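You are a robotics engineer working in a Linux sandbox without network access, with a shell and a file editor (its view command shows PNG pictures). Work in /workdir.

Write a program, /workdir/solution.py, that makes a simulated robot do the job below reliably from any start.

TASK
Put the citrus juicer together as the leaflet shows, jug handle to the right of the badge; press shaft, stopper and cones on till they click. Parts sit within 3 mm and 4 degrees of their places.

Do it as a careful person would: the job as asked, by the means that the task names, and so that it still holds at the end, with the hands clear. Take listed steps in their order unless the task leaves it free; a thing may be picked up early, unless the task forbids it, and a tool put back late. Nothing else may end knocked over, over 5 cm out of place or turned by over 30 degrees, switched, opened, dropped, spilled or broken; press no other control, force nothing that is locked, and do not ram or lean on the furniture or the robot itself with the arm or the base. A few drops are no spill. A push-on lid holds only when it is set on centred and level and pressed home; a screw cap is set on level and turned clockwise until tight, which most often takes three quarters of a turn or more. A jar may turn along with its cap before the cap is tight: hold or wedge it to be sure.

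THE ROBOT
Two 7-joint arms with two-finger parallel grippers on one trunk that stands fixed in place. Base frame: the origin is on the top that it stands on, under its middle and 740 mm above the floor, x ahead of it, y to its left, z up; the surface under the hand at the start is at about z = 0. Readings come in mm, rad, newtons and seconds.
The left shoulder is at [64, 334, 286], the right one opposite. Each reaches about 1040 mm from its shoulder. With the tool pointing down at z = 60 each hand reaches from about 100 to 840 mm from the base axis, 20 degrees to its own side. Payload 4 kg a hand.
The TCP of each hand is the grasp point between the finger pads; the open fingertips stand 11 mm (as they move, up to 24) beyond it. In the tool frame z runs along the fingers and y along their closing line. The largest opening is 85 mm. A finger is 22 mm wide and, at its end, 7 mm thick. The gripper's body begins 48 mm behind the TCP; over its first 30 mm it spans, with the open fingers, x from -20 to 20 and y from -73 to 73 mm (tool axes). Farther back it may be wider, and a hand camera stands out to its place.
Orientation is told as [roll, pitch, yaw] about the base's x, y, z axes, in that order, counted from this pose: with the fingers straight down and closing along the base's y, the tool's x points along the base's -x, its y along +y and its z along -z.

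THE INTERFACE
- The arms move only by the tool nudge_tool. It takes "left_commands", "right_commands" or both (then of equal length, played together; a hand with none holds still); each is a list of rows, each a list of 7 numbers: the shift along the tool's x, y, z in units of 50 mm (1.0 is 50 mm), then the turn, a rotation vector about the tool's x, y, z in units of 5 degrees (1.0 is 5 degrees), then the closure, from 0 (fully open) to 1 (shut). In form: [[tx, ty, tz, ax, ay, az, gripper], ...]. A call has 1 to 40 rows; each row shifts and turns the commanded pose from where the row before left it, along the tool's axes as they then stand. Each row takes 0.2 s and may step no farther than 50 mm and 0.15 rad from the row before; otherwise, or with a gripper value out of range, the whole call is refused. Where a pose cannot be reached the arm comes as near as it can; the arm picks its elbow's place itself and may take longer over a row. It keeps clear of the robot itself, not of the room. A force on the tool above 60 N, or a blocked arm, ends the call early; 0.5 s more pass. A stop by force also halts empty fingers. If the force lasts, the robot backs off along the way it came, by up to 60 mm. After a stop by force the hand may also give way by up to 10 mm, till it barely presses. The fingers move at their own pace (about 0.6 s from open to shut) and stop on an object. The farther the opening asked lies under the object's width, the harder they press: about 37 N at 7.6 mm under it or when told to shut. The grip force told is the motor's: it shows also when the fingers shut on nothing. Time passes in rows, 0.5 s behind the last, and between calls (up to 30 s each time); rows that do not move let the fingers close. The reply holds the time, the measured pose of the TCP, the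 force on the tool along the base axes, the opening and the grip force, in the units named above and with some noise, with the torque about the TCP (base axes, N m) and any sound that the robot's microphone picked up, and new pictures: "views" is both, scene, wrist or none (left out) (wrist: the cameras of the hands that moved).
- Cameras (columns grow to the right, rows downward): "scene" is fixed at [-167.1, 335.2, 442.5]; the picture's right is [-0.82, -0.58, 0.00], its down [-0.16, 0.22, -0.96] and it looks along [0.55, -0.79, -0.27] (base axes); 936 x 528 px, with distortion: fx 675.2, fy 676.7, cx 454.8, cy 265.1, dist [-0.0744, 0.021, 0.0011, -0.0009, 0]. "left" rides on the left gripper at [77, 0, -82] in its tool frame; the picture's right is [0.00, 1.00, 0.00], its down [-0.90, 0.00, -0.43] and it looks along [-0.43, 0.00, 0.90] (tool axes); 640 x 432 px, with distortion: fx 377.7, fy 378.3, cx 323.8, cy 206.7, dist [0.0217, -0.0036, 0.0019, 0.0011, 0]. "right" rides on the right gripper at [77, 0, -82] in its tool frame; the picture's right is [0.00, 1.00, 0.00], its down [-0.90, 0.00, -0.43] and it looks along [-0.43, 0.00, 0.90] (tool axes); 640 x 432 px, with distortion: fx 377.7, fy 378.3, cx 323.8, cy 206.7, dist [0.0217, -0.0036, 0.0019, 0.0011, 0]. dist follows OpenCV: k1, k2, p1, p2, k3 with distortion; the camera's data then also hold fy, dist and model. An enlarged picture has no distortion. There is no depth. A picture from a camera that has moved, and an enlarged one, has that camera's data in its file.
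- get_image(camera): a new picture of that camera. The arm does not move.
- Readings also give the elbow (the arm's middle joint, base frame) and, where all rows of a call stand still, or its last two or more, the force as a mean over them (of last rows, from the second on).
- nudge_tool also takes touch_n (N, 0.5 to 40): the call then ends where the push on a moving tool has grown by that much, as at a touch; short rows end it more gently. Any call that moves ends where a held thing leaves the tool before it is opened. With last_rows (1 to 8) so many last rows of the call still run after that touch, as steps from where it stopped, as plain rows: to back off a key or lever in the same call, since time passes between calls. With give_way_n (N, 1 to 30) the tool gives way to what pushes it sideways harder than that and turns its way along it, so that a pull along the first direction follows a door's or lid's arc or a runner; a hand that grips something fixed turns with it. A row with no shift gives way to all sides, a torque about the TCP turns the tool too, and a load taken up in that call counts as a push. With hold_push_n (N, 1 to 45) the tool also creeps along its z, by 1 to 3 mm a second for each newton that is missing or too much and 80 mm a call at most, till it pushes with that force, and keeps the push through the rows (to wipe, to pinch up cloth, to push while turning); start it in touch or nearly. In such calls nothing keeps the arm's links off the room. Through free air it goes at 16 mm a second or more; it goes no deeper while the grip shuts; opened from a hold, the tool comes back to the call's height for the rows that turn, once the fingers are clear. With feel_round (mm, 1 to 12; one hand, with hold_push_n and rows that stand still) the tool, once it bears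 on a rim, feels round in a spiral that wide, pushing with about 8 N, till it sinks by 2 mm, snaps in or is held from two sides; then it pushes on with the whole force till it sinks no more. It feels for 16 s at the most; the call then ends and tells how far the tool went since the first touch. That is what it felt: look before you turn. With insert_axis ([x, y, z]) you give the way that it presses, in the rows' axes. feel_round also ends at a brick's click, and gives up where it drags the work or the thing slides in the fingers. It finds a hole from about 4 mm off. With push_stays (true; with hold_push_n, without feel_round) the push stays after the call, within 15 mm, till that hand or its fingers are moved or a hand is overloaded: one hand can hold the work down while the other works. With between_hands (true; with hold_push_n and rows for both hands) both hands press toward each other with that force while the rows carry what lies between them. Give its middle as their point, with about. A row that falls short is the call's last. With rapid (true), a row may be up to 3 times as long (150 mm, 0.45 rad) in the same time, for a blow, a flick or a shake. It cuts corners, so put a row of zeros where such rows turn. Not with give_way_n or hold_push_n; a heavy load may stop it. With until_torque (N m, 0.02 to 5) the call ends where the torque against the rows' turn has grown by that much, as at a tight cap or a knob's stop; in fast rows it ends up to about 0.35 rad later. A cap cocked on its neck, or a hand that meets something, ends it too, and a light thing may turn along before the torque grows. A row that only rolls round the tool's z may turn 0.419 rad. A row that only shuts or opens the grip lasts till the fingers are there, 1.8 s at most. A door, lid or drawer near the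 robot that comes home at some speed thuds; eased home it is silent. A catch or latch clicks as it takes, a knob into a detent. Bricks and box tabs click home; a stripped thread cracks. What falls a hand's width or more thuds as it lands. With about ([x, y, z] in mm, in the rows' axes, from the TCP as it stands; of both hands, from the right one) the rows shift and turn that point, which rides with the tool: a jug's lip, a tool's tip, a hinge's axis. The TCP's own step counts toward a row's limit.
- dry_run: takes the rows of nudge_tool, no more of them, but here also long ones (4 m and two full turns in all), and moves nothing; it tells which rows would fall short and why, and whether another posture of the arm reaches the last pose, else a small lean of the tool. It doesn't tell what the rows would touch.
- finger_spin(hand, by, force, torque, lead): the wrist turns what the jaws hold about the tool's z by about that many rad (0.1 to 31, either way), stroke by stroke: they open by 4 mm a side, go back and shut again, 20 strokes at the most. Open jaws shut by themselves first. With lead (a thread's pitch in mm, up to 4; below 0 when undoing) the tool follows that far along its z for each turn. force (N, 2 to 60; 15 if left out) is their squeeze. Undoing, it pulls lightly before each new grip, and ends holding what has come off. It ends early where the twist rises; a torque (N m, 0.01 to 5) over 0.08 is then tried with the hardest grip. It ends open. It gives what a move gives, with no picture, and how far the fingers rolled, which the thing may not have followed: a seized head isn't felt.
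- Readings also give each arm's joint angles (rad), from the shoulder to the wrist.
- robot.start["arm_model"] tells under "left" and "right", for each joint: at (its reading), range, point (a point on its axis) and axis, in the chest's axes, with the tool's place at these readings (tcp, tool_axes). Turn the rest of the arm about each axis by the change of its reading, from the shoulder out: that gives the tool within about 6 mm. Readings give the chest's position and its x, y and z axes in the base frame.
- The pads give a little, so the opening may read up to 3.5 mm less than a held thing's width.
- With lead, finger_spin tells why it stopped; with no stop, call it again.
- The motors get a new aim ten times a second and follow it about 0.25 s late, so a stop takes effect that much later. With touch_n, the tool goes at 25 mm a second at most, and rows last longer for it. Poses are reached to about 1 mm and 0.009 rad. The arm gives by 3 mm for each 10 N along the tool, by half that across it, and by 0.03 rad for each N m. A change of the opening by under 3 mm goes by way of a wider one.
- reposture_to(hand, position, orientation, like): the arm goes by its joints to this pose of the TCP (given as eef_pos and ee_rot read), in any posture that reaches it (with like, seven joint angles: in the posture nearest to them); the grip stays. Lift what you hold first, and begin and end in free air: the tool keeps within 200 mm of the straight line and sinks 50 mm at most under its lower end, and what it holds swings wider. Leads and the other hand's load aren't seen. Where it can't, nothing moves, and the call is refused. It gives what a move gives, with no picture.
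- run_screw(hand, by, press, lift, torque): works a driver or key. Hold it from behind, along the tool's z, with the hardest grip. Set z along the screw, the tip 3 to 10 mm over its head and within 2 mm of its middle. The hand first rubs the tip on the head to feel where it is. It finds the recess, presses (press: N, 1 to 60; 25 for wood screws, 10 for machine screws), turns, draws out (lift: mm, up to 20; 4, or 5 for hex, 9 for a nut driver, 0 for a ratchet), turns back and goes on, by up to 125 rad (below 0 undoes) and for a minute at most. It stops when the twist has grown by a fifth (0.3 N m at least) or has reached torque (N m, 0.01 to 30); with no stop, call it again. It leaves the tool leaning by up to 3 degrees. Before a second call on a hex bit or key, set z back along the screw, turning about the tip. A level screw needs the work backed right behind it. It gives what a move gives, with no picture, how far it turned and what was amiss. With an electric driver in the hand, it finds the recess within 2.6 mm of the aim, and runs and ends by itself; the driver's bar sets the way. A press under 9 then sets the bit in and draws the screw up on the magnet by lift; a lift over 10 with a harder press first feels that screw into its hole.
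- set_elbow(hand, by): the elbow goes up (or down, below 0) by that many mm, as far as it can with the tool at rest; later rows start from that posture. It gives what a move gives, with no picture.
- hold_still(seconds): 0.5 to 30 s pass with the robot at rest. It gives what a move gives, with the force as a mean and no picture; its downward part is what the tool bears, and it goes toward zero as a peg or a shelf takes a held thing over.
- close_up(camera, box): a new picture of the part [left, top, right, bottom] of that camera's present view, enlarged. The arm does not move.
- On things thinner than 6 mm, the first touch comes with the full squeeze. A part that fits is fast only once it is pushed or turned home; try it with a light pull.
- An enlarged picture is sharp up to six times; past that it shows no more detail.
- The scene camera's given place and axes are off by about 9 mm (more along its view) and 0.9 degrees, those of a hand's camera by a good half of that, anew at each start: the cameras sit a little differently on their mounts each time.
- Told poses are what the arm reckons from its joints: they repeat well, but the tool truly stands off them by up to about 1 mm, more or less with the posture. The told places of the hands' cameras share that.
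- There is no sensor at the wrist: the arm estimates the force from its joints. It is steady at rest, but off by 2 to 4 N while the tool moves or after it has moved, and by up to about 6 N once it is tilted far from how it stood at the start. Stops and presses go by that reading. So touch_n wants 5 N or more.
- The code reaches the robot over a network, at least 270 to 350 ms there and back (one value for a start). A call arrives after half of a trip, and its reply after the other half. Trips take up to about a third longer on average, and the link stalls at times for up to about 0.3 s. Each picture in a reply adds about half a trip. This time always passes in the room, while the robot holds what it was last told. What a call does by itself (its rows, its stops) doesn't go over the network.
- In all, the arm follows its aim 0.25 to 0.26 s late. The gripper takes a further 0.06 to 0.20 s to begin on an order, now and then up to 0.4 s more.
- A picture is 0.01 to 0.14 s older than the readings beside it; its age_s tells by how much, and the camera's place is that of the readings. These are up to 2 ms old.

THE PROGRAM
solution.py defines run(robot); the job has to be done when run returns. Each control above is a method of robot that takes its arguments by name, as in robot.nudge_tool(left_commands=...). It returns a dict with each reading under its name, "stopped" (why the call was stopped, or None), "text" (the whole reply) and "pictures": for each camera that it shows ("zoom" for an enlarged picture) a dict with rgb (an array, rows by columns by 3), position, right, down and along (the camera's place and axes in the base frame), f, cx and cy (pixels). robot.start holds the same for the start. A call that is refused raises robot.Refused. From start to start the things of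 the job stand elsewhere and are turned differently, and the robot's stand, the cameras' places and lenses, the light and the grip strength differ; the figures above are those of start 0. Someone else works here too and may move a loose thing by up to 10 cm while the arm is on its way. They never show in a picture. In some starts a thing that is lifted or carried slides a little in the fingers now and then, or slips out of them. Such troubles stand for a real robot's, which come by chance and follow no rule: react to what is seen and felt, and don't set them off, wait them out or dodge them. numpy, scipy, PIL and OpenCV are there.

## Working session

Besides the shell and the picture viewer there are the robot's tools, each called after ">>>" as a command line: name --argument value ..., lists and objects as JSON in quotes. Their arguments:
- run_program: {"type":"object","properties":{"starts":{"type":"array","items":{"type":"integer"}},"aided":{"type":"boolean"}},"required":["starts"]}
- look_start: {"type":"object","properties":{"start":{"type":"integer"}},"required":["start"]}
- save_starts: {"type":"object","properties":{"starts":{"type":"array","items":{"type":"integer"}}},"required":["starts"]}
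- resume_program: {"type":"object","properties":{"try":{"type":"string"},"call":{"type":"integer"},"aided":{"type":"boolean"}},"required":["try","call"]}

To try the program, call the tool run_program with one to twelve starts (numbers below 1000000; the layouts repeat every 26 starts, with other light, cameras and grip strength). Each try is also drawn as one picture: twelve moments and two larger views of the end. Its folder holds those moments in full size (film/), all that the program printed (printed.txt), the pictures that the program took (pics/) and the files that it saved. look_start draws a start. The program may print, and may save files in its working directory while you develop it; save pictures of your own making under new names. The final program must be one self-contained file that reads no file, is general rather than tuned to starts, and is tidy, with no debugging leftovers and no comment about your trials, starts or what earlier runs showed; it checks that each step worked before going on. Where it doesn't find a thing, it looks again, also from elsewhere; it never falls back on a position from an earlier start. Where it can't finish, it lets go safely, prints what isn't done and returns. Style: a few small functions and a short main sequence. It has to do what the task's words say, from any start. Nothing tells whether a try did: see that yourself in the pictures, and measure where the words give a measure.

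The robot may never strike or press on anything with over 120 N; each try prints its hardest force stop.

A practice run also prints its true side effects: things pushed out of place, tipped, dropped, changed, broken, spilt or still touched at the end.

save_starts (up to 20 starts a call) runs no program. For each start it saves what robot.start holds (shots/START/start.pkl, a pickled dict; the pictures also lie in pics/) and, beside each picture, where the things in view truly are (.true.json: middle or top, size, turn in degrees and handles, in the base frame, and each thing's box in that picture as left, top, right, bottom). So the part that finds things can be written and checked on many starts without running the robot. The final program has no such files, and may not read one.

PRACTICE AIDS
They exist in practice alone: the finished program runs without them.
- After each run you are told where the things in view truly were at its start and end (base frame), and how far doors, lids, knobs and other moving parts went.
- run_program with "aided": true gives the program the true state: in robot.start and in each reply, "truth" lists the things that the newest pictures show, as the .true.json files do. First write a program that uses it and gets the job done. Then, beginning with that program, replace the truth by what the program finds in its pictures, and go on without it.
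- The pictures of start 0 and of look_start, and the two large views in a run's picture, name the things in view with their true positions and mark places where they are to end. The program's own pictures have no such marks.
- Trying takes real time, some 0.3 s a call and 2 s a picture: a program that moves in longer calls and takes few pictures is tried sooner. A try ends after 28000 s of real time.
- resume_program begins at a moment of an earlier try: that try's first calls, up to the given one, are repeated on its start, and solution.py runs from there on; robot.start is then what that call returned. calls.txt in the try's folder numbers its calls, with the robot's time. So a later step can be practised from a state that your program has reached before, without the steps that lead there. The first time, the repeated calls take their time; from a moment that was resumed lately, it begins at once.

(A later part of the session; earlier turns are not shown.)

```bash
cd /workdir && cat src/c_vision.py
```

```text
# ---------------------------------------------------------------- seeing

# Log ratios red/green and green/blue, less those of the table top.
TINTS = [("wood", 0, 0), ("grey", -0.16, -0.22), ("grey", -0.27, -0.45), ("blue", -0.47, -0.68),
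         ("orange", 0.3, 0.12), ("orange", 0.42, 0.65), ("yellow", -0.02, 0.8), ("green", -0.55, 0.25),
         ("red", 0.5, -0.27)]
LEAFLET_SLOPE = 0.52
MOUNT = shift(77, 0, -82) @ turn(y=-25.49) @ turn(z=90)


def fingertips(opening):
    """How far the fingertips stand beyond the TCP."""
    return np.sqrt(57 ** 2 - (opening / 2 - 5.5) ** 2) - 32.8


class View:
    """A picture of a hand camera, with the pose of the tool when it was taken."""

    def __init__(self, picture, arm):
        self.arm, self.tool, self.opening = arm, arm.pose.copy(), arm.opening
        axes = np.c_[picture["right"], picture["down"], picture["along"]]
        self.tool[:3, :3] = Rotation.from_matrix(axes).as_matrix() @ MOUNT[:3, :3].T
        self.focal = np.array([picture["f"], picture.get("fy", picture["f"])])
        self.centre = np.array([picture["cx"], picture["cy"]])
        rgb = np.ascontiguousarray(picture["rgb"])
        if "dist" in picture:
            matrix = np.vstack([np.c_[np.diag(self.focal), self.centre], [0, 0, 1]])
            rgb = cv2.undistort(rgb, matrix, np.array(picture["dist"], float))
        self.size = np.array(rgb.shape[1::-1])
        self.rgb = cv2.GaussianBlur(rgb.astype(np.float32), (0, 0), 0.9)

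    @property
    def camera(self):
        return self.tool @ self.arm.mount

    @property
    def eye(self):
        return self.camera[:3, 3]

    def project(self, points):
        local = moved(inv(self.camera), points)
        return local[..., :2] / np.maximum(local[..., 2:], 1) * self.focal + self.centre

    def scale(self, point):
        """Pixels to the mm."""
        return self.focal[0] / max(moved(inv(self.camera), point)[2], 50)

    def across(self, points, ways):
        """The pixels of edge points, and the edges' normals there."""
        pixels = self.project(points)
        return pixels, unit(self.project(points + 0.1 * ways) - pixels)[..., ::-1] * (1, -1)

    @staticmethod
    def read(image, pixels):
        flat = np.float32(pixels).reshape(-1, 2)
        block = np.resize(flat, (len(flat) // 1024 + 1, 1024, 2))
        values = cv2.remap(image, block, None, cv2.INTER_LINEAR).reshape(-1, *image.shape[2:])
        return values[:len(flat)].reshape(pixels.shape[:-1] + image.shape[2:])

    @cached_property
    def free(self):
        """1 where no finger is in the picture."""
        mask = np.pad(np.ones(self.size[::-1] - 8, np.float32), 4)
        inner, tip = self.opening / 2, fingertips(self.opening)
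        for side, (x, y, front, back) in product((-1, 1), ((12, 9, 1.5, -42), (13, 14, -8, -50), (20, 45, -36, -70))):
            corners = grid((-x, x), (side * (inner - 1), side * (inner + y)), (tip + front, tip + back))
            cv2.fillConvexPoly(mask, cv2.convexHull(np.int32(self.project(moved(self.tool, corners)))), 0)
        return mask

    @cached_property
    def masks(self):
        """For each colour, 1 where the picture shows it."""
        tint = -np.diff(np.log(self.rgb + 6), axis=2)
        wood = tint[(np.abs(tint - (0.21, 0.3)) < (0.11, 0.16)).all(2)]
        tint -= np.median(wood, 0) if len(wood) > 10000 else (0.21, 0.3)
        nearest = np.argmin([((tint - t[1:]) ** 2).sum(2) for t in TINTS], 0)
        names = np.array([t[0] for t in TINTS])
        return {name: (names == name)[nearest] * self.free for name in names}

    @cached_property
    def grain(self):
        """The direction of the edges, as a doubled angle whose length is 1 on a clear edge."""
        image = np.log(self.rgb + 15)
        x, y = (cv2.Sobel(image, -1, *d, scale=1 / 8) for d in ((1, 0), (0, 1)))
        tensor = np.dstack([(x * x - y * y).sum(2), (2 * x * y).sum(2), (x * x + y * y).sum(2)])
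        tensor = cv2.GaussianBlur(tensor, (0, 0), self.focal[0] / 600)
        return tensor[..., :2] / (tensor[..., 2:] + 4e-4) * self.free[..., None]


def seen_edges(view, shape, pose, others=()):
    """The shape's edges that neither it nor one of the other (shape, pose) hides."""
    points, ways = shape.edges(moved(inv(pose), view.eye))
    for other, place in others:
        seen = ~other.hides(moved(inv(place) @ pose, points), moved(inv(place), view.eye))
        points, ways = points[seen], ways[seen]
    return points, ways


def match_edges(view, shape, pose, reach, others=()):
    """Pairs model edge points with picture edges up to `reach` mm away; also gives the share that found one."""
    points, ways = seen_edges(view, shape, pose, others)
    pixels, normals = view.across(moved(pose, points), ways @ pose[:3, :3].T)
    before_fingers = (moved(inv(view.tool) @ pose, points) * (1, 0, -1) > (13, -1, -35)).all(1)
    inside = ((pixels > 6) & (pixels < view.size - 6)).all(1)
    keep = inside & (before_fingers | (view.read(view.free, pixels) > 0.9))
    points, pixels, normals = points[keep], pixels[keep], normals[keep]
    width = max(reach * view.scale(moved(pose, (0, 0, shape.top / 2))), 1.8)
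    steps = np.linspace(-width, width, 41)
    line = pixels[:, None] + steps[:, None] * normals[:, None]
    ahead = normals[:, None, ::-1] * (1.5, -1.5)
    rise = norm(sum(view.read(view.rgb, line + k * ahead + normals[:, None])
                    - view.read(view.rgb, line + k * ahead - normals[:, None]) for k in (-1, 0, 1)), axis=2) / 3
    peaks = (rise[:, 1:-1] >= rise[:, :-2]) & (rise[:, 1:-1] >= rise[:, 2:]) & (rise[:, 1:-1] > 3)
    best = (peaks * rise[:, 1:-1] * np.exp(-(steps[1:-1] / width) ** 2)).argmax(1) + 1
    found = peaks.any(1)
    return points[found], (pixels + steps[best, None] * normals)[found], normals[found], found.sum() / max(len(found), 25)


def misfit(view, pose, points, pixels, normals):
    return ((view.project(moved(pose, points)) - pixels) * normals).sum(1)


def nudged(change):
    return shift(*change[:3]) @ turn(*change[3:])


def fit(view, shape, pose, frame, spread, others=()):
    """Draws the shape onto the picture's edges. It may shift and turn in `frame` by about `spread`."""
    def placed(x):
        return frame @ nudged(x * spread) @ inv(frame) @ pose

    x, spread, support = np.zeros(6), np.array(spread, float), 0
    for reach in (2, 1.3, 0.9, 0.6, 0.6):
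        *pairs, support = match_edges(view, shape, placed(x), reach, others)
        scale = max(0.4 * reach * view.scale(pose[:3, 3]), 0.6)
        x = least_squares(lambda x: np.r_[softened(misfit(view, placed(x), *pairs) / scale), 2 * x], x, max_nfev=8).x
    return placed(x), support


def softened(errors):
    return np.sign(errors) * np.sqrt(np.log1p(errors ** 2))


def colour_match(view, colours, pose, shifts):
    """For each shift of the pose: the share of the right colour, and the share that is in view."""
    right, seen = [], []
    for colour, points in colours:
        pixels = view.project(moved(pose, points) + shifts[:, None])
        seen.append(view.read(view.free, pixels).mean(1))
        right.append(view.read(view.masks[colour], pixels).mean(1))
    return np.sum(right, 0) / (np.sum(seen, 0) + 1e-6), np.mean(seen, 0)


def edge_match(view, shape, pose, shifts, others=()):
    """For each shift of the pose: how well the picture's edges run along the shape's, up to 1."""
    points, ways = seen_edges(view, shape, pose, others)
    pixels, normals = view.across(moved(pose, points[::2]) + shifts[:, None], ways[::2] @ pose[:3, :3].T)
    x, y = np.moveaxis(normals, -1, 0)
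    agree = (view.read(view.grain, pixels) * np.stack([x * x - y * y, 2 * x * y], -1)).sum((1, 2))
    return agree / np.maximum(view.read(view.free, pixels).sum(1), 0.35 * len(points) + 1)


def track(view, shape, pose, shifts, spread, others=()):
    """Fits the shape, beginning with the shift of the pose that suits the picture best."""
    pose = shift(*shifts[edge_match(view, shape, pose, shifts, others).argmax()]) @ pose
    return fit(view, shape, pose, shift(*pose[:3, 3]), spread, others)


def swivel(view, shape, pose, others=()):
    """Fits the shape, beginning with the small turn about its axis that suits the picture best."""
    pose = max((pose @ turn(z=angle) for angle in span(12, 0.75)),
               key=lambda pose: edge_match(view, shape, pose, np.zeros((1, 3)), others)[0])
    return fit(view, shape, pose, pose, (1, 1, 0, 0, 0, 2), others)[0]


def trust(view, points):
    """Near views from straight above count the most."""
    rays = view.eye - points
    return unit(rays)[..., 2] ** 4 * (500 / norm(rays, axis=-1)) ** 2


def table_around(view, shape, pose, shifts):
    """For each shift of the pose: the share of bare table just outside the shape's outline."""
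    angles, hull = np.arange(14) * np.pi / 7, moved(pose, shape.hull)
    rays = unit(hull.mean(0) + shifts - view.eye)[:, None]
    ways = unit(np.cross(rays, np.c_[np.cos(angles), np.sin(angles)] @ view.camera[:3, :2].T))
    pixels = view.project(hull[(ways @ hull.T).argmax(2)] + 7 * ways + shifts[:, None])
    return view.read(view.masks["wood"], pixels).sum(1) / np.maximum(view.read(view.free, pixels).sum(1), 9)


def blob_match(view, shape, pose, shifts):
    """For each shift of the pose: how well colours and outline agree, up to 1, and the view's weight."""
    right, seen = colour_match(view, shape.colours, pose, shifts)
    likely = (right > 0.5) & (seen > 0.6)
    right[likely] *= 0.1 + 0.9 * table_around(view, shape, pose, shifts[likely])
    return right * likely, trust(view, pose[:3, 3] + shifts) * (seen > 0.6) * seen ** 4


def search(views, shape, pose, shifts):
    """Where, among the shifts of the pose, the views show the shape on the table: poses, with scores up to 1."""
    blobs, weights = np.swapaxes([blob_match(view, shape, pose, shifts) for view in views], 0, 1)
    promise = (blobs * np.sqrt(weights / (weights.max(0) + 1e-3))).max(0)
    finds = []
    while len(finds) < 6 and promise.max(initial=0) > 0.2:
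        i = promise.argmax()
        promise[norm(shifts - shifts[i], axis=1) < max(shape.radius, 25)] = 0
        near, chosen = shifts[i] + grid(span(15, 1.5), span(15, 1.5)), np.argsort(-weights[:, i])[:4]
        chosen, there = chosen[weights[chosen, i] > 0], shift(*shifts[i]) @ pose
        scores = np.array([blob_match(views[k], shape, pose, near)[0]
                           * edge_match(views[k], shape, there, near - shifts[i]) for k in chosen])
        votes = weights[chosen, i] * scores.max(1).clip(1e-3)
        finds.append((shift(*near[scores[votes.argmax()].argmax()]) @ pose, votes.sum() / weights[chosen, i].sum()))
    return finds


def facing(views, part, pose):
    """The pose, turned about its axis to where the views show the badge, the handle or the blades."""
    shape = part.shape
    marks = [(c, p) for c, p in shape.colours[1:] if c != "grey"]
    colour, points = marks[0][0], np.vstack([p for _, p in marks])[::3]
    angles = np.arange(0, 360, 3)
    ring = np.array([moved(turn(z=angle), points) for angle in angles])
    right = seen = 0
    for view in views:
        shown = ~shape.hides(ring.reshape(-1, 3), moved(inv(pose), view.eye)).reshape(ring.shape[:2]) \
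            if shape.patches else 1
        pixels = view.project(moved(pose, ring))
        right += (view.read(view.masks[colour], pixels) * shown).mean(1)
        seen += (view.read(view.free, pixels) * shown).mean(1)
    score = right / np.maximum(seen, 0.7)
    weights = np.maximum(score - 0.8 * score.max(), 0) * (np.abs(wrapped(angles - angles[score.argmax()])) < 30) + 1e-9
    angle = angles[score.argmax()] + np.average(wrapped(angles - angles[score.argmax()]), weights=weights)
    return pose @ turn(z=wrapped(angle, part.period)), score.max()


def share_of(views, colour, points):
    """How many of the views that see each point show the colour there, and how many see it."""
    pixels = [view.project(points) for view in views]
    return (sum(view.read(view.masks[colour], p) for view, p in zip(views, pixels)),
            sum(view.read(view.free, p) for view, p in zip(views, pixels)))


def leaflet_match(views, candidates):
    """For each (x, y, heading) of the middle of a leaflet's lower edge: how well the views agree, up to 1."""
    sheet = grid([0], span(200, 25), (10, 35, 110))
    beside = np.r_[grid([0], (-245, -220, 220, 245), (10, 25, 40, 55)), grid((-10, -30), span(200, 25))]
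    turns, scores = Rotation.from_euler("z", candidates[:, 2:], degrees=True).as_matrix().swapaxes(1, 2), []
    for colour, points in (("grey", sheet), ("wood", beside)):
        points[:, 0] += LEAFLET_SLOPE * points[:, 2]
        right, seen = share_of(views, colour, points @ turns + (candidates * (1, 1, 0))[:, None])
        scores.append((right + 0.15) / (seen + 0.2))
    return np.hstack(scores).mean(1)


def find_leaflet(views, base):
    """The pose of the leaflet that stands behind the juicer's base, and its score up to 1."""
    x, y, angle = grid(np.arange(100, 500, 20), span(260, 20), span(70, 7)).T
    spots = (x + 1j * y) * np.exp(1j * np.radians(angle)) + complex(*base[:2, 3])
    candidates = np.c_[spots.real, spots.imag, angle]
    for step in (16, 8, 4, 2):
        leaders = candidates[np.argsort(leaflet_match(views, candidates))[-12:]]
        candidates = np.vstack(leaders[:, None] + step * grid(span(2, 1), span(2, 1), span(0.3, 0.15)))
    scores = leaflet_match(views, candidates)
    x, y, angle = candidates[scores > scores.max() - 0.005].mean(0)
    return shift(x, y) @ turn(z=angle), scores.max()


def fit_mount(arm, shape, sightings):
    """Corrects the camera's place on the hand so that all (view, pose) show the shape at one spot.
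    Gives the largest mismatch that is left."""
    pairs = [match_edges(view, shape, pose, 0.8)[:3] for view, pose in sightings]
    first = sightings[0][1]

    def misfits(x):
        arm.mount = MOUNT @ nudged(x[:6])
        pose = shift(x[6], x[7], -first[2, 3]) @ first @ np.diag([1 + x[8] / 100] * 2 + [1, 1])
        return [misfit(view, pose, *pair) / view.scale(pose[:3, 3]) for (view, _), pair in zip(sightings, pairs)]

    x, spread = np.zeros(9), np.array([4, 4, 4, 0.5, 0.5, 0.5, 30, 30, 0.5])
    for scale in (5, 0.2):
        x = least_squares(lambda x: np.r_[softened(np.concatenate(misfits(x)) / scale), x / spread], x).x
    return max(np.abs(errors).mean() for errors in misfits(x))
```

```bash
cd /workdir && cat src/d_arm.py src/e_bench.py
```

```text
# ---------------------------------------------------------------- the arms

UPPER_ARM, FOREARM, HAND = 420.8, 314.4, 309.5


def balls(frame, rows):
    """Drums for balls (x, y, z, radius) that are given in the frame."""
    rows = np.array(rows, float)
    return np.c_[moved(frame, rows[:, :3]), np.zeros((len(rows), 2)), rows[:, 3]]


def hand_balls(opening):
    """Balls that cover the fingers, the camera and the wrist."""
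    half, tip = opening / 2, fingertips(opening)
    side = [(x, half + 3.5, tip - back, 6) for x in (-6.5, 6.5) for back in (5, 15)]
    side += [(0, half + 6, tip - 28, 12), (0, half + 15, tip - 44, 15), (0, 37 + 0.55 * half, -43 - 0.4 * half, 13),
             (0, 53 + 0.13 * half, -64 - 0.55 * half, 13), (0, 12 + 0.5 * half, -58, 21), (55, 28, -148, 24)]
    middle = [(82, 0, -94, 24), (-35, 0, -110, 22), *((0, 0, z, 43 - z / 60) for z in range(-105, -310, -28))]
    return np.r_[side, np.multiply(side, (1, -1, 1, 1)), middle]


class Arm:
    """One arm with its gripper and its camera."""

    def __init__(self, robot, side):
        self.robot, self.side, self.mount, self.closure = robot, side, MOUNT, 0.0
        self.shoulder = np.array([60, 330 if side == "left" else -330, 286.0])
        self.signs = np.array((-1, 1, 1, 1, 1, 1, 1) if side == "left" else (1, 1, -1, 1, -1, 1, -1))
        self.load, self.hold = None, None       # the part in the fingers, and its pose in the tool frame
        self.snaps = self.pops = 0              # catches heard closing, and springing open
        self.note(robot.start)
        self.aim, self.home = self.pose, self.aloft(self.bearing(self.pose))

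    def note(self, reply):
        position, angles, self.force, self.opening, joints = (
            np.array(reply[f"{self.side}_{key}"]) for key in ("eef_pos", "ee_rot", "ft_force", "width", "joint angles"))
        self.pose = shift(*position) @ turn(*Rotation.from_euler("xyz", angles).as_rotvec(degrees=True)) @ DOWN
        self.joints = joints * self.signs
        heard = " ".join(line for line in reply["text"].splitlines() if line.startswith("heard"))
        self.snaps, self.pops = self.snaps + heard.count("snap"), self.pops + heard.count("pop")
        return reply

    def bearing(self, pose):
        return heading(pose[:3, 3] - self.shoulder)

    def distance(self, pose):
        return norm(pose[:2, 3] - self.shoulder[:2])

    def aloft(self, bearing, yaw=180, reach=320):
        """A pose high over the table, with the upper arm about upright."""
        return shift(*self.shoulder[:2]) @ turn(z=bearing) @ shift(reach, 0, 430) @ turn(z=yaw) @ DOWN

    def posture(self, pose):
        """The joint angles that reach the pose with the elbow up, or None."""
        wrist = moved(pose, (0, 0, -HAND)) - self.shoulder
        if not 255 < norm(wrist) < 724:
            return None
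        elbow = np.arccos((wrist @ wrist - UPPER_ARM ** 2 - FOREARM ** 2) / (2 * UPPER_ARM * FOREARM))
        swing = np.arctan2(wrist[1], wrist[0])
        lean = np.arctan2(norm(wrist[:2]), wrist[2]) - np.arcsin(FOREARM * np.sin(elbow) / norm(wrist))
        hand = turn(y=-np.degrees(lean + elbow)) @ turn(z=-np.degrees(swing)) @ pose
        twist = wrapped(heading(hand[:, 2]), 180) if abs(hand[1, 2]) > 0.02 else 0
        hand = turn(z=-twist) @ hand
        joints = np.r_[swing, lean, 0, elbow, np.radians(twist), np.arctan2(*hand[::2, 2]), np.arctan2(*-hand[1, :2])]
        return joints if (np.abs(joints) < (2.2, 2.1, 1, 2.5, 2, 1.98, 2.9)).all() else None

    def drums(self, joints, opening):
        """Drums that cover the forearm, the hand and its load."""
        swing, lean, _, bend, twist, pitch, roll = np.degrees(joints)
        elbow = shift(*self.shoulder) @ turn(z=swing) @ turn(y=lean) @ shift(z=UPPER_ARM) @ turn(y=bend)
        tool = elbow @ shift(z=FOREARM) @ turn(z=twist) @ turn(y=pitch) @ turn(z=roll + 180) @ shift(z=HAND)
        forearm = balls(elbow, [(0, 0, z, 58) for z in np.linspace(0, FOREARM, 6)])
        load = [self.load.shape.drums(tool @ self.hold)] if self.load else []
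        return np.vstack([forearm, balls(tool, hand_balls(opening)), *load])

    def raised(self, pose, height):
        """The pose at that height or above, drawn toward the middle of the arm's range as far as needed."""
        inward = unit((self.shoulder - pose[:3, 3]) * (1, 1, 0)) * (self.distance(pose) - 330)
        poses = (shift(*share * inward) @ shift(z=max(height - pose[2, 3], 0)) @ pose for share in np.linspace(0, 1, 21))
        return next((p for p in poses if self.posture(p) is not None), pose)

    def travel(self, pose):
        """Goes to the pose by the joints."""
        angles = Rotation.from_matrix((pose @ DOWN)[:3, :3]).as_euler("xyz")
        reply = self.note(self.robot.reposture_to(hand=self.side, position=pose[:3, 3].tolist(), orientation=angles.tolist(),
                                                  like=(self.posture(pose) * self.signs).tolist()))
        self.aim = pose if is_near(self.pose, pose, 3, 2) else self.pose
        if reply["stopped"]:
            raise Setback(reply["stopped"])

    def play(self, rows, **options):
        commands = [[*map(float, row / np.repeat((50, 5), 3)), self.closure] for row in rows]
        return self.note(self.robot.nudge_tool(**{f"{self.side}_commands": commands}, **options))

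    def slide(self, pose, step=20, **options):
        """Goes to the pose in a straight line, `step` mm a row. Tells whether it got there."""
        start, change = self.aim, inv(self.aim) @ pose
        count = int(min(max(norm(change[:3, 3]) / step, norm(turn_of(change)) / 5), 39)) + 1
        way, spin = change[:3, 3] / count, turn_of(change) / count
        reply = self.play([np.r_[moved(turn(*-i * spin), way), spin] for i in range(count)], **options)
        arrived = not reply["stopped"] and is_near(self.pose, pose, 3, 2)
        if not arrived:
            line = unit((pose - start)[:3, 3])
            pose = shift(*line * (line @ (self.pose - pose)[:3, 3])) @ pose
        self.aim = pose if arrived or is_near(self.pose, pose, 1.5, 1) else self.pose
        return arrived

    def lower(self, pose, force=7):
        """Goes straight down to the pose, slowly enough to stop at a light touch. Tells whether it touched."""
        stages = np.arange(0, max(self.aim[2, 3] - pose[2, 3] - 4, 1), 32)[::-1]
        return not all(self.slide(shift(z=height) @ pose, step=0.9, touch_n=force) for height in stages)

    def grip(self, opening):
        self.closure = float(np.clip(1 - opening / 85, 0, 1))
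        self.play(np.zeros((3, 6)))

    def look(self):
        return View(self.robot.get_image(camera=self.side)["pictures"][self.side], self)

    def zoom(self, shape, pose, margin=6):
        """An enlarged picture of the shape."""
        wide = self.robot.start["pictures"][self.side]
        local, size = moved(inv(self.pose @ self.mount) @ pose, shape.hull), np.array(wide["rgb"].shape[1::-1])
        low, high = ((local[:, :2] + m) / local[:, 2:] * wide["f"] + (wide["cx"], wide["cy"]) for m in (-margin, margin))
        box = np.r_[np.clip(low.min(0), 0, size - 40), np.clip(high.max(0), 40, size)]
        return View(self.robot.close_up(camera=self.side, box=box.astype(int).tolist())["pictures"]["zoom"], self)


# ---------------------------------------------------------------- the table

# The robot's fixed parts: the arms' posts, and the mast with its foot and plate.
POSTS = np.array([(60, 330, 170, 52, 170, 0), (60, -330, 170, 52, 170, 0), (0, 0, 20, 50, 20, 0), (0, 0, 65, 40, 25, 0),
                  *((x, y, 102, 15, 10, 0) for x in range(57, -100, -17) for y in (-12, 12)),
                  *((12 - z / 5, 0, z, 26, 25, 0) for z in range(130, 800, 50))], float)
KIT_REACH = 460     # the kit lies this far to either side of its leaflet


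def gap_between(drums, others):
    sideways = cdist(drums[:, :2], others[:, :2]) - drums[:, 3:4] - others[:, 3]
    upward = np.abs(drums[:, 2:3] - others[:, 2]) - drums[:, 4:5] - others[:, 4]
    gaps = np.where(np.minimum(sideways, upward) > 0, np.hypot(sideways, upward), np.maximum(sideways, upward))
    return (gaps - drums[:, 5:] - others[:, 5]).min()


class Bench:
    """The two arms and what they know of the table. One arm works while the other waits at its home."""

    def __init__(self, robot):
        self.arms = [Arm(robot, "left"), Arm(robot, "right")]
        self.arm = self.arms[1]
        self.juicer = replace(BASE)             # grows by each part
        self.places = {}                        # of the juicer and the loose parts
        self.leaflet = self.front = self.back = self.right = None

    def note_table(self, views):
        """Finds the table's edges, in the leaflet's frame. Walls stand at the back and on the right."""
        xs, ys = np.arange(-900, 500, 10), np.arange(-900, 500, 10)
        wood, seen = share_of(views, "wood", moved(self.leaflet, grid(xs, ys)))
        bare = cv2.morphologyEx(np.uint8(wood > 0.6 * seen + 0.3).reshape(len(xs), -1), cv2.MORPH_OPEN, np.ones((5, 5)))
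        self.front, self.back = xs[bare.sum(1) > 8][[0, -1]]
        self.right = ys[bare.sum(0) > 8][0]

    def open_spots(self, spots):
        """Those of the spots where a part of the kit can lie."""
        x, y, _ = moved(inv(self.leaflet), spots).T
        under_leaflet = (np.abs(y) < 210) & (x > 0)
        return spots[(x > self.front) & (x < self.back) & ~under_leaflet & (cdist(spots[:, :2], POSTS[:3, :2]).min(1) > 60)]

    def things(self, ignore=()):
        sheet = grid([21], span(200, 25), np.arange(10, 270, 20))
        sheet[:, 0] += LEAFLET_SLOPE * sheet[:, 2]
        return np.vstack([POSTS, np.c_[moved(self.leaflet, sheet), np.full((len(sheet), 3), (20, 10, 0))],
                          *(part.shape.drums(pose) for part, pose in self.places.items() if part not in ignore)])

    def obstacles(self, arm, ignore=()):
        other = self.arms[arm is self.arms[0]]
        return np.vstack([self.things(ignore), other.drums(other.posture(other.home), 85), (*other.shoulder[:2], 500, 60, 200, 0)])

    def clearance(self, drums, obstacles):
        x, y, z = moved(inv(self.leaflet), drums[:, :3]).T
        walls = (np.minimum(self.back - x, y - self.right) - drums[:, 3] - drums[:, 5]).min() - 10
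        return min(walls, gap_between(drums, obstacles)) if (z + 2 > drums[:, 5]).all() else -50

    def route_clearance(self, arm, poses):
        obstacles, postures = self.obstacles(arm, [arm.load]), [arm.posture(pose) for pose in poses]
        postures = [arm.joints if joints is None else joints for joints in postures]
        return min(self.clearance(arm.drums(joints, arm.opening), obstacles) for start, end in zip(postures, postures[1:])
                   for joints in np.linspace(start, end, 2 + int(25 * np.abs(end - start).max())))

    def ranked(self, options, opening, ignore=(), least=3):
        """Of the options (cost, arm, poses, ...), those whose poses are reached with room to spare, the best first."""
        obstacles, ranking = {arm: self.obstacles(arm, ignore) for arm in self.arms}, []
        for cost, arm, poses, *rest in options:
            postures = [arm.posture(pose) for pose in poses]
            if any(joints is None for joints in postures):
                continue
            room = min(self.clearance(arm.drums(joints, opening), obstacles[arm]) for joints in postures)
            effort = np.abs(postures[0] - arm.joints).max() + 5 * abs(postures[0][4]) + 15 * (arm is not self.arm)
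            if room > least:
                ranking.append((cost + effort + 300 / (min(room, 30) + 5), arm, poses, *rest))
        return sorted(ranking, key=lambda option: option[0])

    def choose_home(self, arm):
        """Swings the arm's home outward as far as the walls allow."""
        side = np.sign(arm.shoulder[1])
        for bearing in np.arange(side * arm.bearing(arm.home), 70, 5):
            pose = arm.aloft(side * bearing)
            if self.clearance(arm.drums(arm.posture(pose), 85), POSTS) < 40:
                break
            arm.home = pose

    def go(self, arm, goal):
        """Takes the tool to the goal, over whatever stands in its way."""
        if arm is not self.arm:
            self.go(self.arm, self.arm.home)
            self.arm = arm
        enough = min(25, *(self.route_clearance(arm, [pose, pose]) - 2 for pose in (arm.aim, goal)))
        for height in range(0, 460, 30):
            route = [arm.raised(arm.aim, height), arm.raised(goal, height), goal]
            if self.route_clearance(arm, [arm.aim] + route) > enough:
                break
        else:
            raise Setback("there is no free way for the hand")
        for pose in route:
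            if not is_near(arm.aim, pose, 1, 1):
                arm.travel(pose)

    def look_at(self, point, distance, arms=None, side=None):
        """Takes a camera to where it looks down on the point, from that side if one is given."""
        options = []
        for arm, yaw, tilt, nearer in product(arms or self.arms, range(0, 360, 20), (0, -20, 20, 40, 60), (0, 0.2, 0.35)):
            yaw += arm.bearing(shift(*point))
            sight = MOUNT[:3, 3] + distance * (1 - nearer) * np.array([-0.31, 0, 0.95])
            pose = shift(*point) @ turn(z=yaw) @ DOWN @ turn(y=tilt) @ shift(*-sight)
            cost = abs(tilt) / 3 + 40 * nearer + (0 if side is None else abs(wrapped(yaw + 180 - side)) / 3 + max(tilt, 0))
            options.append((cost, arm, [pose]))
        for _, arm, (pose,) in self.ranked(options, 85):
            self.go(arm, pose)
            return arm.look()
        raise Setback("no camera can be taken to the spot")
```

```bash
cd /workdir && cat src/f_find.py src/g_job.py
```

```text
# ---------------------------------------------------------------- finding things

TABLE = grid(np.arange(-150, 800, 6), span(1300, 6))
NEARBY = grid(span(12, 0.75), span(12, 0.75))
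SIDEWAYS = (2, 2, 0, 0, 0, 0)


def sweep(arm, reach):
    """Pictures all round, from high above the hand's starting place."""
    poses = [arm.aloft(arm.bearing(arm.home), yaw, reach) for yaw in range(36, 360, 72)]
    for pose in poses[::-1] if arm.posture(poses[0])[6] * arm.joints[6] < 0 else poses:
        arm.travel(pose)
        yield arm.look()


def take_stock(bench, views, parts, spots):
    """Notes where among the spots the views show these parts. The clearest finds claim their places first."""
    wood, seen = share_of(views, "wood", spots + (0, 0, 8))
    finds = [(score, part, pose) for part in parts
             for pose, score in search(views, part.shape.core, shift(), spots[seen - wood > 0.5])]
    taken = {part: pose for part, pose in bench.places.items() if part not in parts}
    for score, part, pose in sorted(finds, key=lambda find: -find[0]):
        gaps = [gap_between(part.shape.core.drums(pose), other.shape.drums(place)) for other, place in taken.items()]
        if score > 0.42 and part not in taken and min(gaps, default=0) > -10:
            pose = pose @ turn(z=heading(bench.places.get(part, pose)[:, 0]))
            taken[part] = bench.places[part] = facing(views, part, pose)[0] if part.period else pose
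    return all(part in taken for part in parts)


def spots_near(bench, pose, reach):
    return bench.open_spots(TABLE[norm(TABLE[:, :2] - pose[:2, 3], axis=1) < reach])


def kit_spots(bench):
    return bench.open_spots(TABLE[np.abs(moved(inv(bench.leaflet), TABLE)[:, 1]) < KIT_REACH])


def hunt(bench, part):
    """Looks for a part: first round the place where it was last, then from spot after spot over the kit."""
    last = bench.places.pop(part, None)
    rounds = [] if last is None else [(last[:3, 3] * (1, 1, 0), spots_near(bench, last, 200))]
    rounds += [(point, kit_spots(bench)) for point in moved(bench.leaflet, grid((-280, -120), (0, 280, -280)))]
    views = []
    for point, spots in rounds:
        views.append(bench.look_at(point, 460))
        if take_stock(bench, views, [part], spots):
            return
    raise Setback(f"the {part.name} is nowhere to be seen")


def measure(bench, part, play=9):
    """Refines the part's place with an enlarged picture, and gives that picture."""
    place = bench.places[part]
    view = bench.arm.zoom(part.shape, place, 10)
    pose, support = track(view, part.shape, place, NEARBY, SIDEWAYS)
    if support < 0.55 or not is_near(place, pose, play, 1):
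        raise Setback(f"the {part.name} is not where it was")
    bench.places[part] = swivel(view, part.shape, pose) if part in (JUG, WIPER) else pose
    return view


def calibration_poses(bench, arm, part):
    """Poses from which the camera sees the part from all sides, near and far."""
    top = shift(*bench.places[part][:2, 3], part.shape.top) @ turn(z=arm.bearing(bench.places[part]))
    poses = [top @ turn(z=yaw) @ DOWN @ shift(x, y, -z) for yaw, x, y, z in (
        (40, 0, 0, 50), (80, 0, 70, 170), (140, 0, -25, 50), (180, -60, -50, 170), (220, 0, 25, 50), (280, 0, -70, 170), (320, 0, 0, 50))]
    return [pose for pose in poses if bench.ranked([(0, arm, [pose])], 120)]


def calibrate(bench, arm):
    """Works out how the camera sits on the hand."""
    choices = {part: calibration_poses(bench, arm, part) for part in bench.places}
    part = max(choices, key=lambda part: len(choices[part]) + part.shape.core.radius / 30 - (part is COVER))
    shape, place, sightings = part.shape.core, bench.places[part], []
    shifts = grid(span(27, 1.5), span(27, 1.5), span(18, 3))
    for pose in choices[part]:
        bench.go(arm, pose)
        view = arm.zoom(shape, place, 15)
        sightings.append((view, track(view, shape, place, shifts, (3, 3, 5, 0.5, 0.5, 0))[0]))
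    if fit_mount(arm, shape, sightings) > 0.9:
        arm.mount = MOUNT
        hunt(bench, part)
        raise Setback("the camera's pictures do not agree")


def find_badge(bench):
    """Measures how the base is turned, from the side of its badge."""
    for _ in range(5):
        place = bench.places[bench.juicer]
        view = bench.look_at(moved(place, (0, -75, 35)), 270, [bench.arm], side=heading(-place[:, 1]))
        turned, score = facing([view], BASE, place)
        bench.places[bench.juicer] = turned if score > 0.3 else place @ turn(z=100)
        if score > 0.6 and unit(moved(inv(turned), view.eye)[:2])[1] < -0.8:
            view = measure(bench, bench.juicer)
            bench.places[bench.juicer] = swivel(view, BASE.shape, bench.places[bench.juicer])
            return
    raise Setback("the badge is nowhere to be seen")


def survey(bench):
    """Finds the juicer's base, the leaflet, the walls and the parts."""
    views = []
    for reach in (320, 430):
        views += [view for arm in bench.arms for view in sweep(arm, reach)]
        if take_stock(bench, views, [bench.juicer], TABLE):
            bench.leaflet, score = find_leaflet(views, bench.places[bench.juicer])
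            if score > 0.76:
                break
    else:
        raise Setback("the juicer's base or its leaflet is nowhere to be seen")
    bench.note_table(views)
    take_stock(bench, views, STEPS, kit_spots(bench))
    for arm in bench.arms:
        bench.choose_home(arm)
    bench.arm, first = sorted(bench.arms, key=lambda arm: sum(
        (10 if part is bench.juicer else 1) for part, place in bench.places.items() if 230 < arm.distance(place) < 690))
    calibrate(bench, first)
    take_stock(bench, views, [bench.juicer] + STEPS, kit_spots(bench))
    find_badge(bench)
    for part in STEPS:
        if part not in bench.places:
            hunt(bench, part)


# ---------------------------------------------------------------- handling the parts

HOVER = 18      # how far over the juicer a part is lined up


def grasps(part, place, arm, tilts):
    """Ways to take the part, as (tilt, pose of the tool in the part's frame)."""
    outward = arm.bearing(place) - heading(place[:, 0])
    for tilt, yaw in product(tilts, outward + np.arange(0, 360, 10)):
        if part is not WIPER or abs(wrapped(yaw, 180)) < 39:
            height = part.tips + 11 * np.abs(turn(y=tilt)[2, :3]).sum()
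            yield tilt, turn(z=yaw) @ shift(0, part.rim, height) @ DOWN @ turn(y=tilt) @ shift(z=11 - fingertips(part.width))


def approach(part, tool):
    """The poses from which the hand looks at the part, hovers over it and grips it."""
    depth = part.shape.top - part.tips
    return [tool @ shift(z=-depth - back) for back in (130, 15, -depth)]


def fingers_clear(shape, tool, width):
    """Whether the fingers keep off the shape while they hold something this wide and let it go."""
    across = width / 2 + np.arange(0, 15, 1.5)
    points = grid(span(13, 2), np.r_[-across, across], np.arange(1.5, -50, -3))
    points[points[:, 2] < -33, 0] *= 1.6
    return not any(solid.holds(moved(tool @ shift(z=fingertips(width)), points)).any() for solid in shape.solids)


def seat_for(bench, part, arm, hold):
    """The pose on the juicer, in its frame, to which the arm best brings the part when it holds it like this; or None."""
    juicer = bench.places[bench.juicer]
    seats = [shift(*part.seat) @ turn(z=yaw) for yaw in np.arange(0, 360, part.period or 15)]
    options = [(0, arm, [shift(z=rise) @ juicer @ seat @ inv(hold) for rise in (part.entry + HOVER, 0)], seat) for seat in seats]
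    return next((seat for *_, seat in bench.ranked(options, 85, [bench.juicer, part])
                 if fingers_clear(bench.juicer.shape, seat @ inv(hold), part.width)), None)


def free_places(bench, part, arms):
    """Open places on the table that one of these arms reaches with ease, the nearest first."""
    places = [shift(*spot) for spot in moved(bench.leaflet, grid(np.arange(bench.front + 120, 0, 30), span(360, 30)))]
    things, footprint = bench.things([part]), np.array([[0, 0, 30, part.shape.radius, 30, 0]])
    places = [place for place in places if any(290 < arm.distance(place) < 640 for arm in arms)
              and gap_between(footprint + np.r_[place[:3, 3], 0, 0, 0], things) > 35]
    return sorted(places, key=lambda place: norm(place[:2, 3] - bench.places[part][:2, 3]))


def set_down_poses(bench, part, arm, hold, arms):
    """Where the arm can stand the part, held like this, on the table for one of these arms."""
    for place in free_places(bench, part, arms):
        poses = [place @ turn(z=arm.bearing(place) + yaw - heading(inv(hold)[:, 1])) for yaw in range(0, 360, 30)]
        options = [(0, arm, approach(part, pose @ inv(hold)) + [shift(z=40) @ pose @ inv(hold)], pose) for pose in poses]
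        yield from (pose for *_, pose in bench.ranked(options, part.width + 12, [part])[:1])


def pickups(bench, part, place, tilts):
    """The (arm, grasp) by which the part can well be taken from the place, the best first."""
    options = [(1.5 * abs(tilt), arm, approach(part, place @ grasp), grasp)
               for arm in bench.arms for tilt, grasp in grasps(part, place, arm, tilts)]
    ways = bench.ranked(options, part.width + 12, [part], least=-4)
    return [(arm, grasp) for cost, arm, _, grasp in ways if cost < ways[0][0] + 60]


def direct_way(bench, part, ways):
    """The first (arm, grasp) that takes the part straight onto the juicer, or None."""
    return next(((arm, grasp) for arm, grasp in ways if seat_for(bench, part, arm, inv(grasp)) is not None), None)


def plan(bench, part):
    """The arm and the grasp for the part; and a place on the table, if it has to be taken anew from there."""
    ways = pickups(bench, part, bench.places[part], span(part.lean, 12))
    if way := direct_way(bench, part, ways):
        return *way, None
    fitters = [arm for arm in bench.arms
               if any(seat_for(bench, part, arm, inv(grasp)) is not None for _, grasp in grasps(part, shift(), arm, [0]))]
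    for arm, grasp in ways:
        for stopover in set_down_poses(bench, part, arm, inv(grasp), fitters):
            if direct_way(bench, part, pickups(bench, part, stopover, [0])):
                return arm, grasp, stopover
    raise Setback(f"the {part.name} is out of reach")


def is_held(arm, part):
    return arm.closure == 1 and max(part.width - 5, 1) < arm.opening < part.width + 3


def pick(bench, part, arm, grasp):
    planned = bench.places[part] @ grasp
    bench.go(arm, approach(part, planned)[0])
    if not take_stock(bench, [arm.look()], [part], spots_near(bench, bench.places[part], 130)):
        hunt(bench, part)
    if not is_near(planned, bench.places[part] @ grasp, 8, 10):
        raise Setback(f"the {part.name} is not where it was")
    measure(bench, part)
    arm.grip(part.width + 12)
    arm.slide(approach(part, bench.places[part] @ grasp)[1], step=5, touch_n=10)
    measure(bench, part, play=3.5)
    if not arm.slide(bench.places[part] @ grasp, step=3, touch_n=8):
        raise Setback(f"the fingers do not get round the {part.name}")
    arm.grip(0)
    if not is_held(arm, part):
        raise Setback(f"the fingers missed the {part.name}")
    view = measure(bench, part)
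    arm.load, arm.hold = part, inv(view.tool) @ bench.places[part]
    arm.sighted = sight_load(arm, view)
    arm.slide(arm.raised(arm.aim, arm.aim[2, 3] + 40), step=10)


def sight_load(arm, view):
    """The pose of the held part in the tool frame, as far as one picture tells it."""
    pose, support = fit(view, arm.load.shape, view.tool @ arm.hold, view.tool @ shift(z=15), (2, 1, 2, 3, 3, 3))
    return inv(view.tool) @ pose


def check_hold(arm):
    part = arm.load
    if not is_held(arm, part):
        raise Setback(f"the {part.name} has slipped out")
    sight_load(arm, arm.zoom(part.shape, arm.pose @ arm.hold, 10))


def release(arm):
    part = arm.load
    arm.grip(part.width + 12)
    arm.load = None
    arm.slide(approach(part, arm.aim)[1], step=10)
    arm.grip(85)


def set_down(bench, arm, place):
    tool = place @ inv(arm.hold)
    bench.go(arm, shift(z=25) @ tool)
    check_hold(arm)
    arm.lower(shift(z=-8) @ tool)
    bench.places[arm.load] = place
    release(arm)


def sight_seat(bench, part, arm, grasp):
    """Measures the part's seat with the empty hand, from the very pose in which the hand will bring the part."""
    seat = seat_for(bench, part, arm, inv(grasp))
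    bench.go(arm, shift(z=part.entry + HOVER) @ bench.places[bench.juicer] @ seat @ grasp)
    measure(bench, bench.juicer, play=4)
    juicer = bench.places[bench.juicer]
    view, below = arm.zoom(part.shape.core, juicer @ seat, 20), juicer @ shift(*part.onto.seat)
    found, support = fit(view, part.onto.shape, below, below, SIDEWAYS, [(bench.juicer.shape, juicer)])
    return found @ inv(below) @ juicer @ seat


def insert(bench, arm, seat):
    part = arm.load
    bench.go(arm, shift(z=part.entry + HOVER) @ seat @ inv(arm.hold))
    check_hold(arm)
    target, snaps = seat @ inv(arm.hold), arm.snaps
    for force in (7, 12, 18):
        touched = arm.lower(shift(z=-3 - force / 2) @ target, force)
        if not touched or not is_held(arm, part) or abs(arm.pose[2, 3] - target[2, 3]) > 3:
            break
        if not part.clicks or arm.snaps > snaps:
            return release(arm)
    raise Setback(f"the {part.name} does not go home")


def look_at_juicer(bench, arm):
    bench.look_at(moved(bench.places[bench.juicer], (0, 0, bench.juicer.shape.top)), 200, [arm])
    return measure(bench, bench.juicer)


def add_part(bench, part):
    for _ in range(8):
        try:
            arm, grasp, stopover = plan(bench, part)
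            if arm.mount is MOUNT:
                calibrate(bench, arm)
            if stopover is not None:
                pick(bench, part, arm, grasp)
                set_down(bench, arm, stopover)
                continue
            seat = sight_seat(bench, part, arm, grasp)
            pick(bench, part, arm, grasp)
            insert(bench, arm, seat)
            del bench.places[part]
            before, bench.juicer.shape = bench.juicer.shape, bench.juicer.shape.topped(part.shape, shift(*part.seat))
            view = look_at_juicer(bench, arm)
            fit(view, part.shape, seat, seat, (2, 2, 3, 2, 2, 3 * bool(part.period)), [(before, bench.places[bench.juicer])])
            return
        except Setback as why:
            print(why)
            if bench.arm.load:
                bench.arm.robot.hold_still(seconds=5); bench.arm.look(); bench.arm.robot.get_image(camera="scene")
                raise
            bench.arm.slide(bench.arm.aim @ shift(z=-40))
            bench.arm.grip(85)


def run(robot):
    bench = Bench(robot)
    survey(bench)
    for part in STEPS:
        add_part(bench, part)
    bench.go(bench.arm, bench.arm.home)
```

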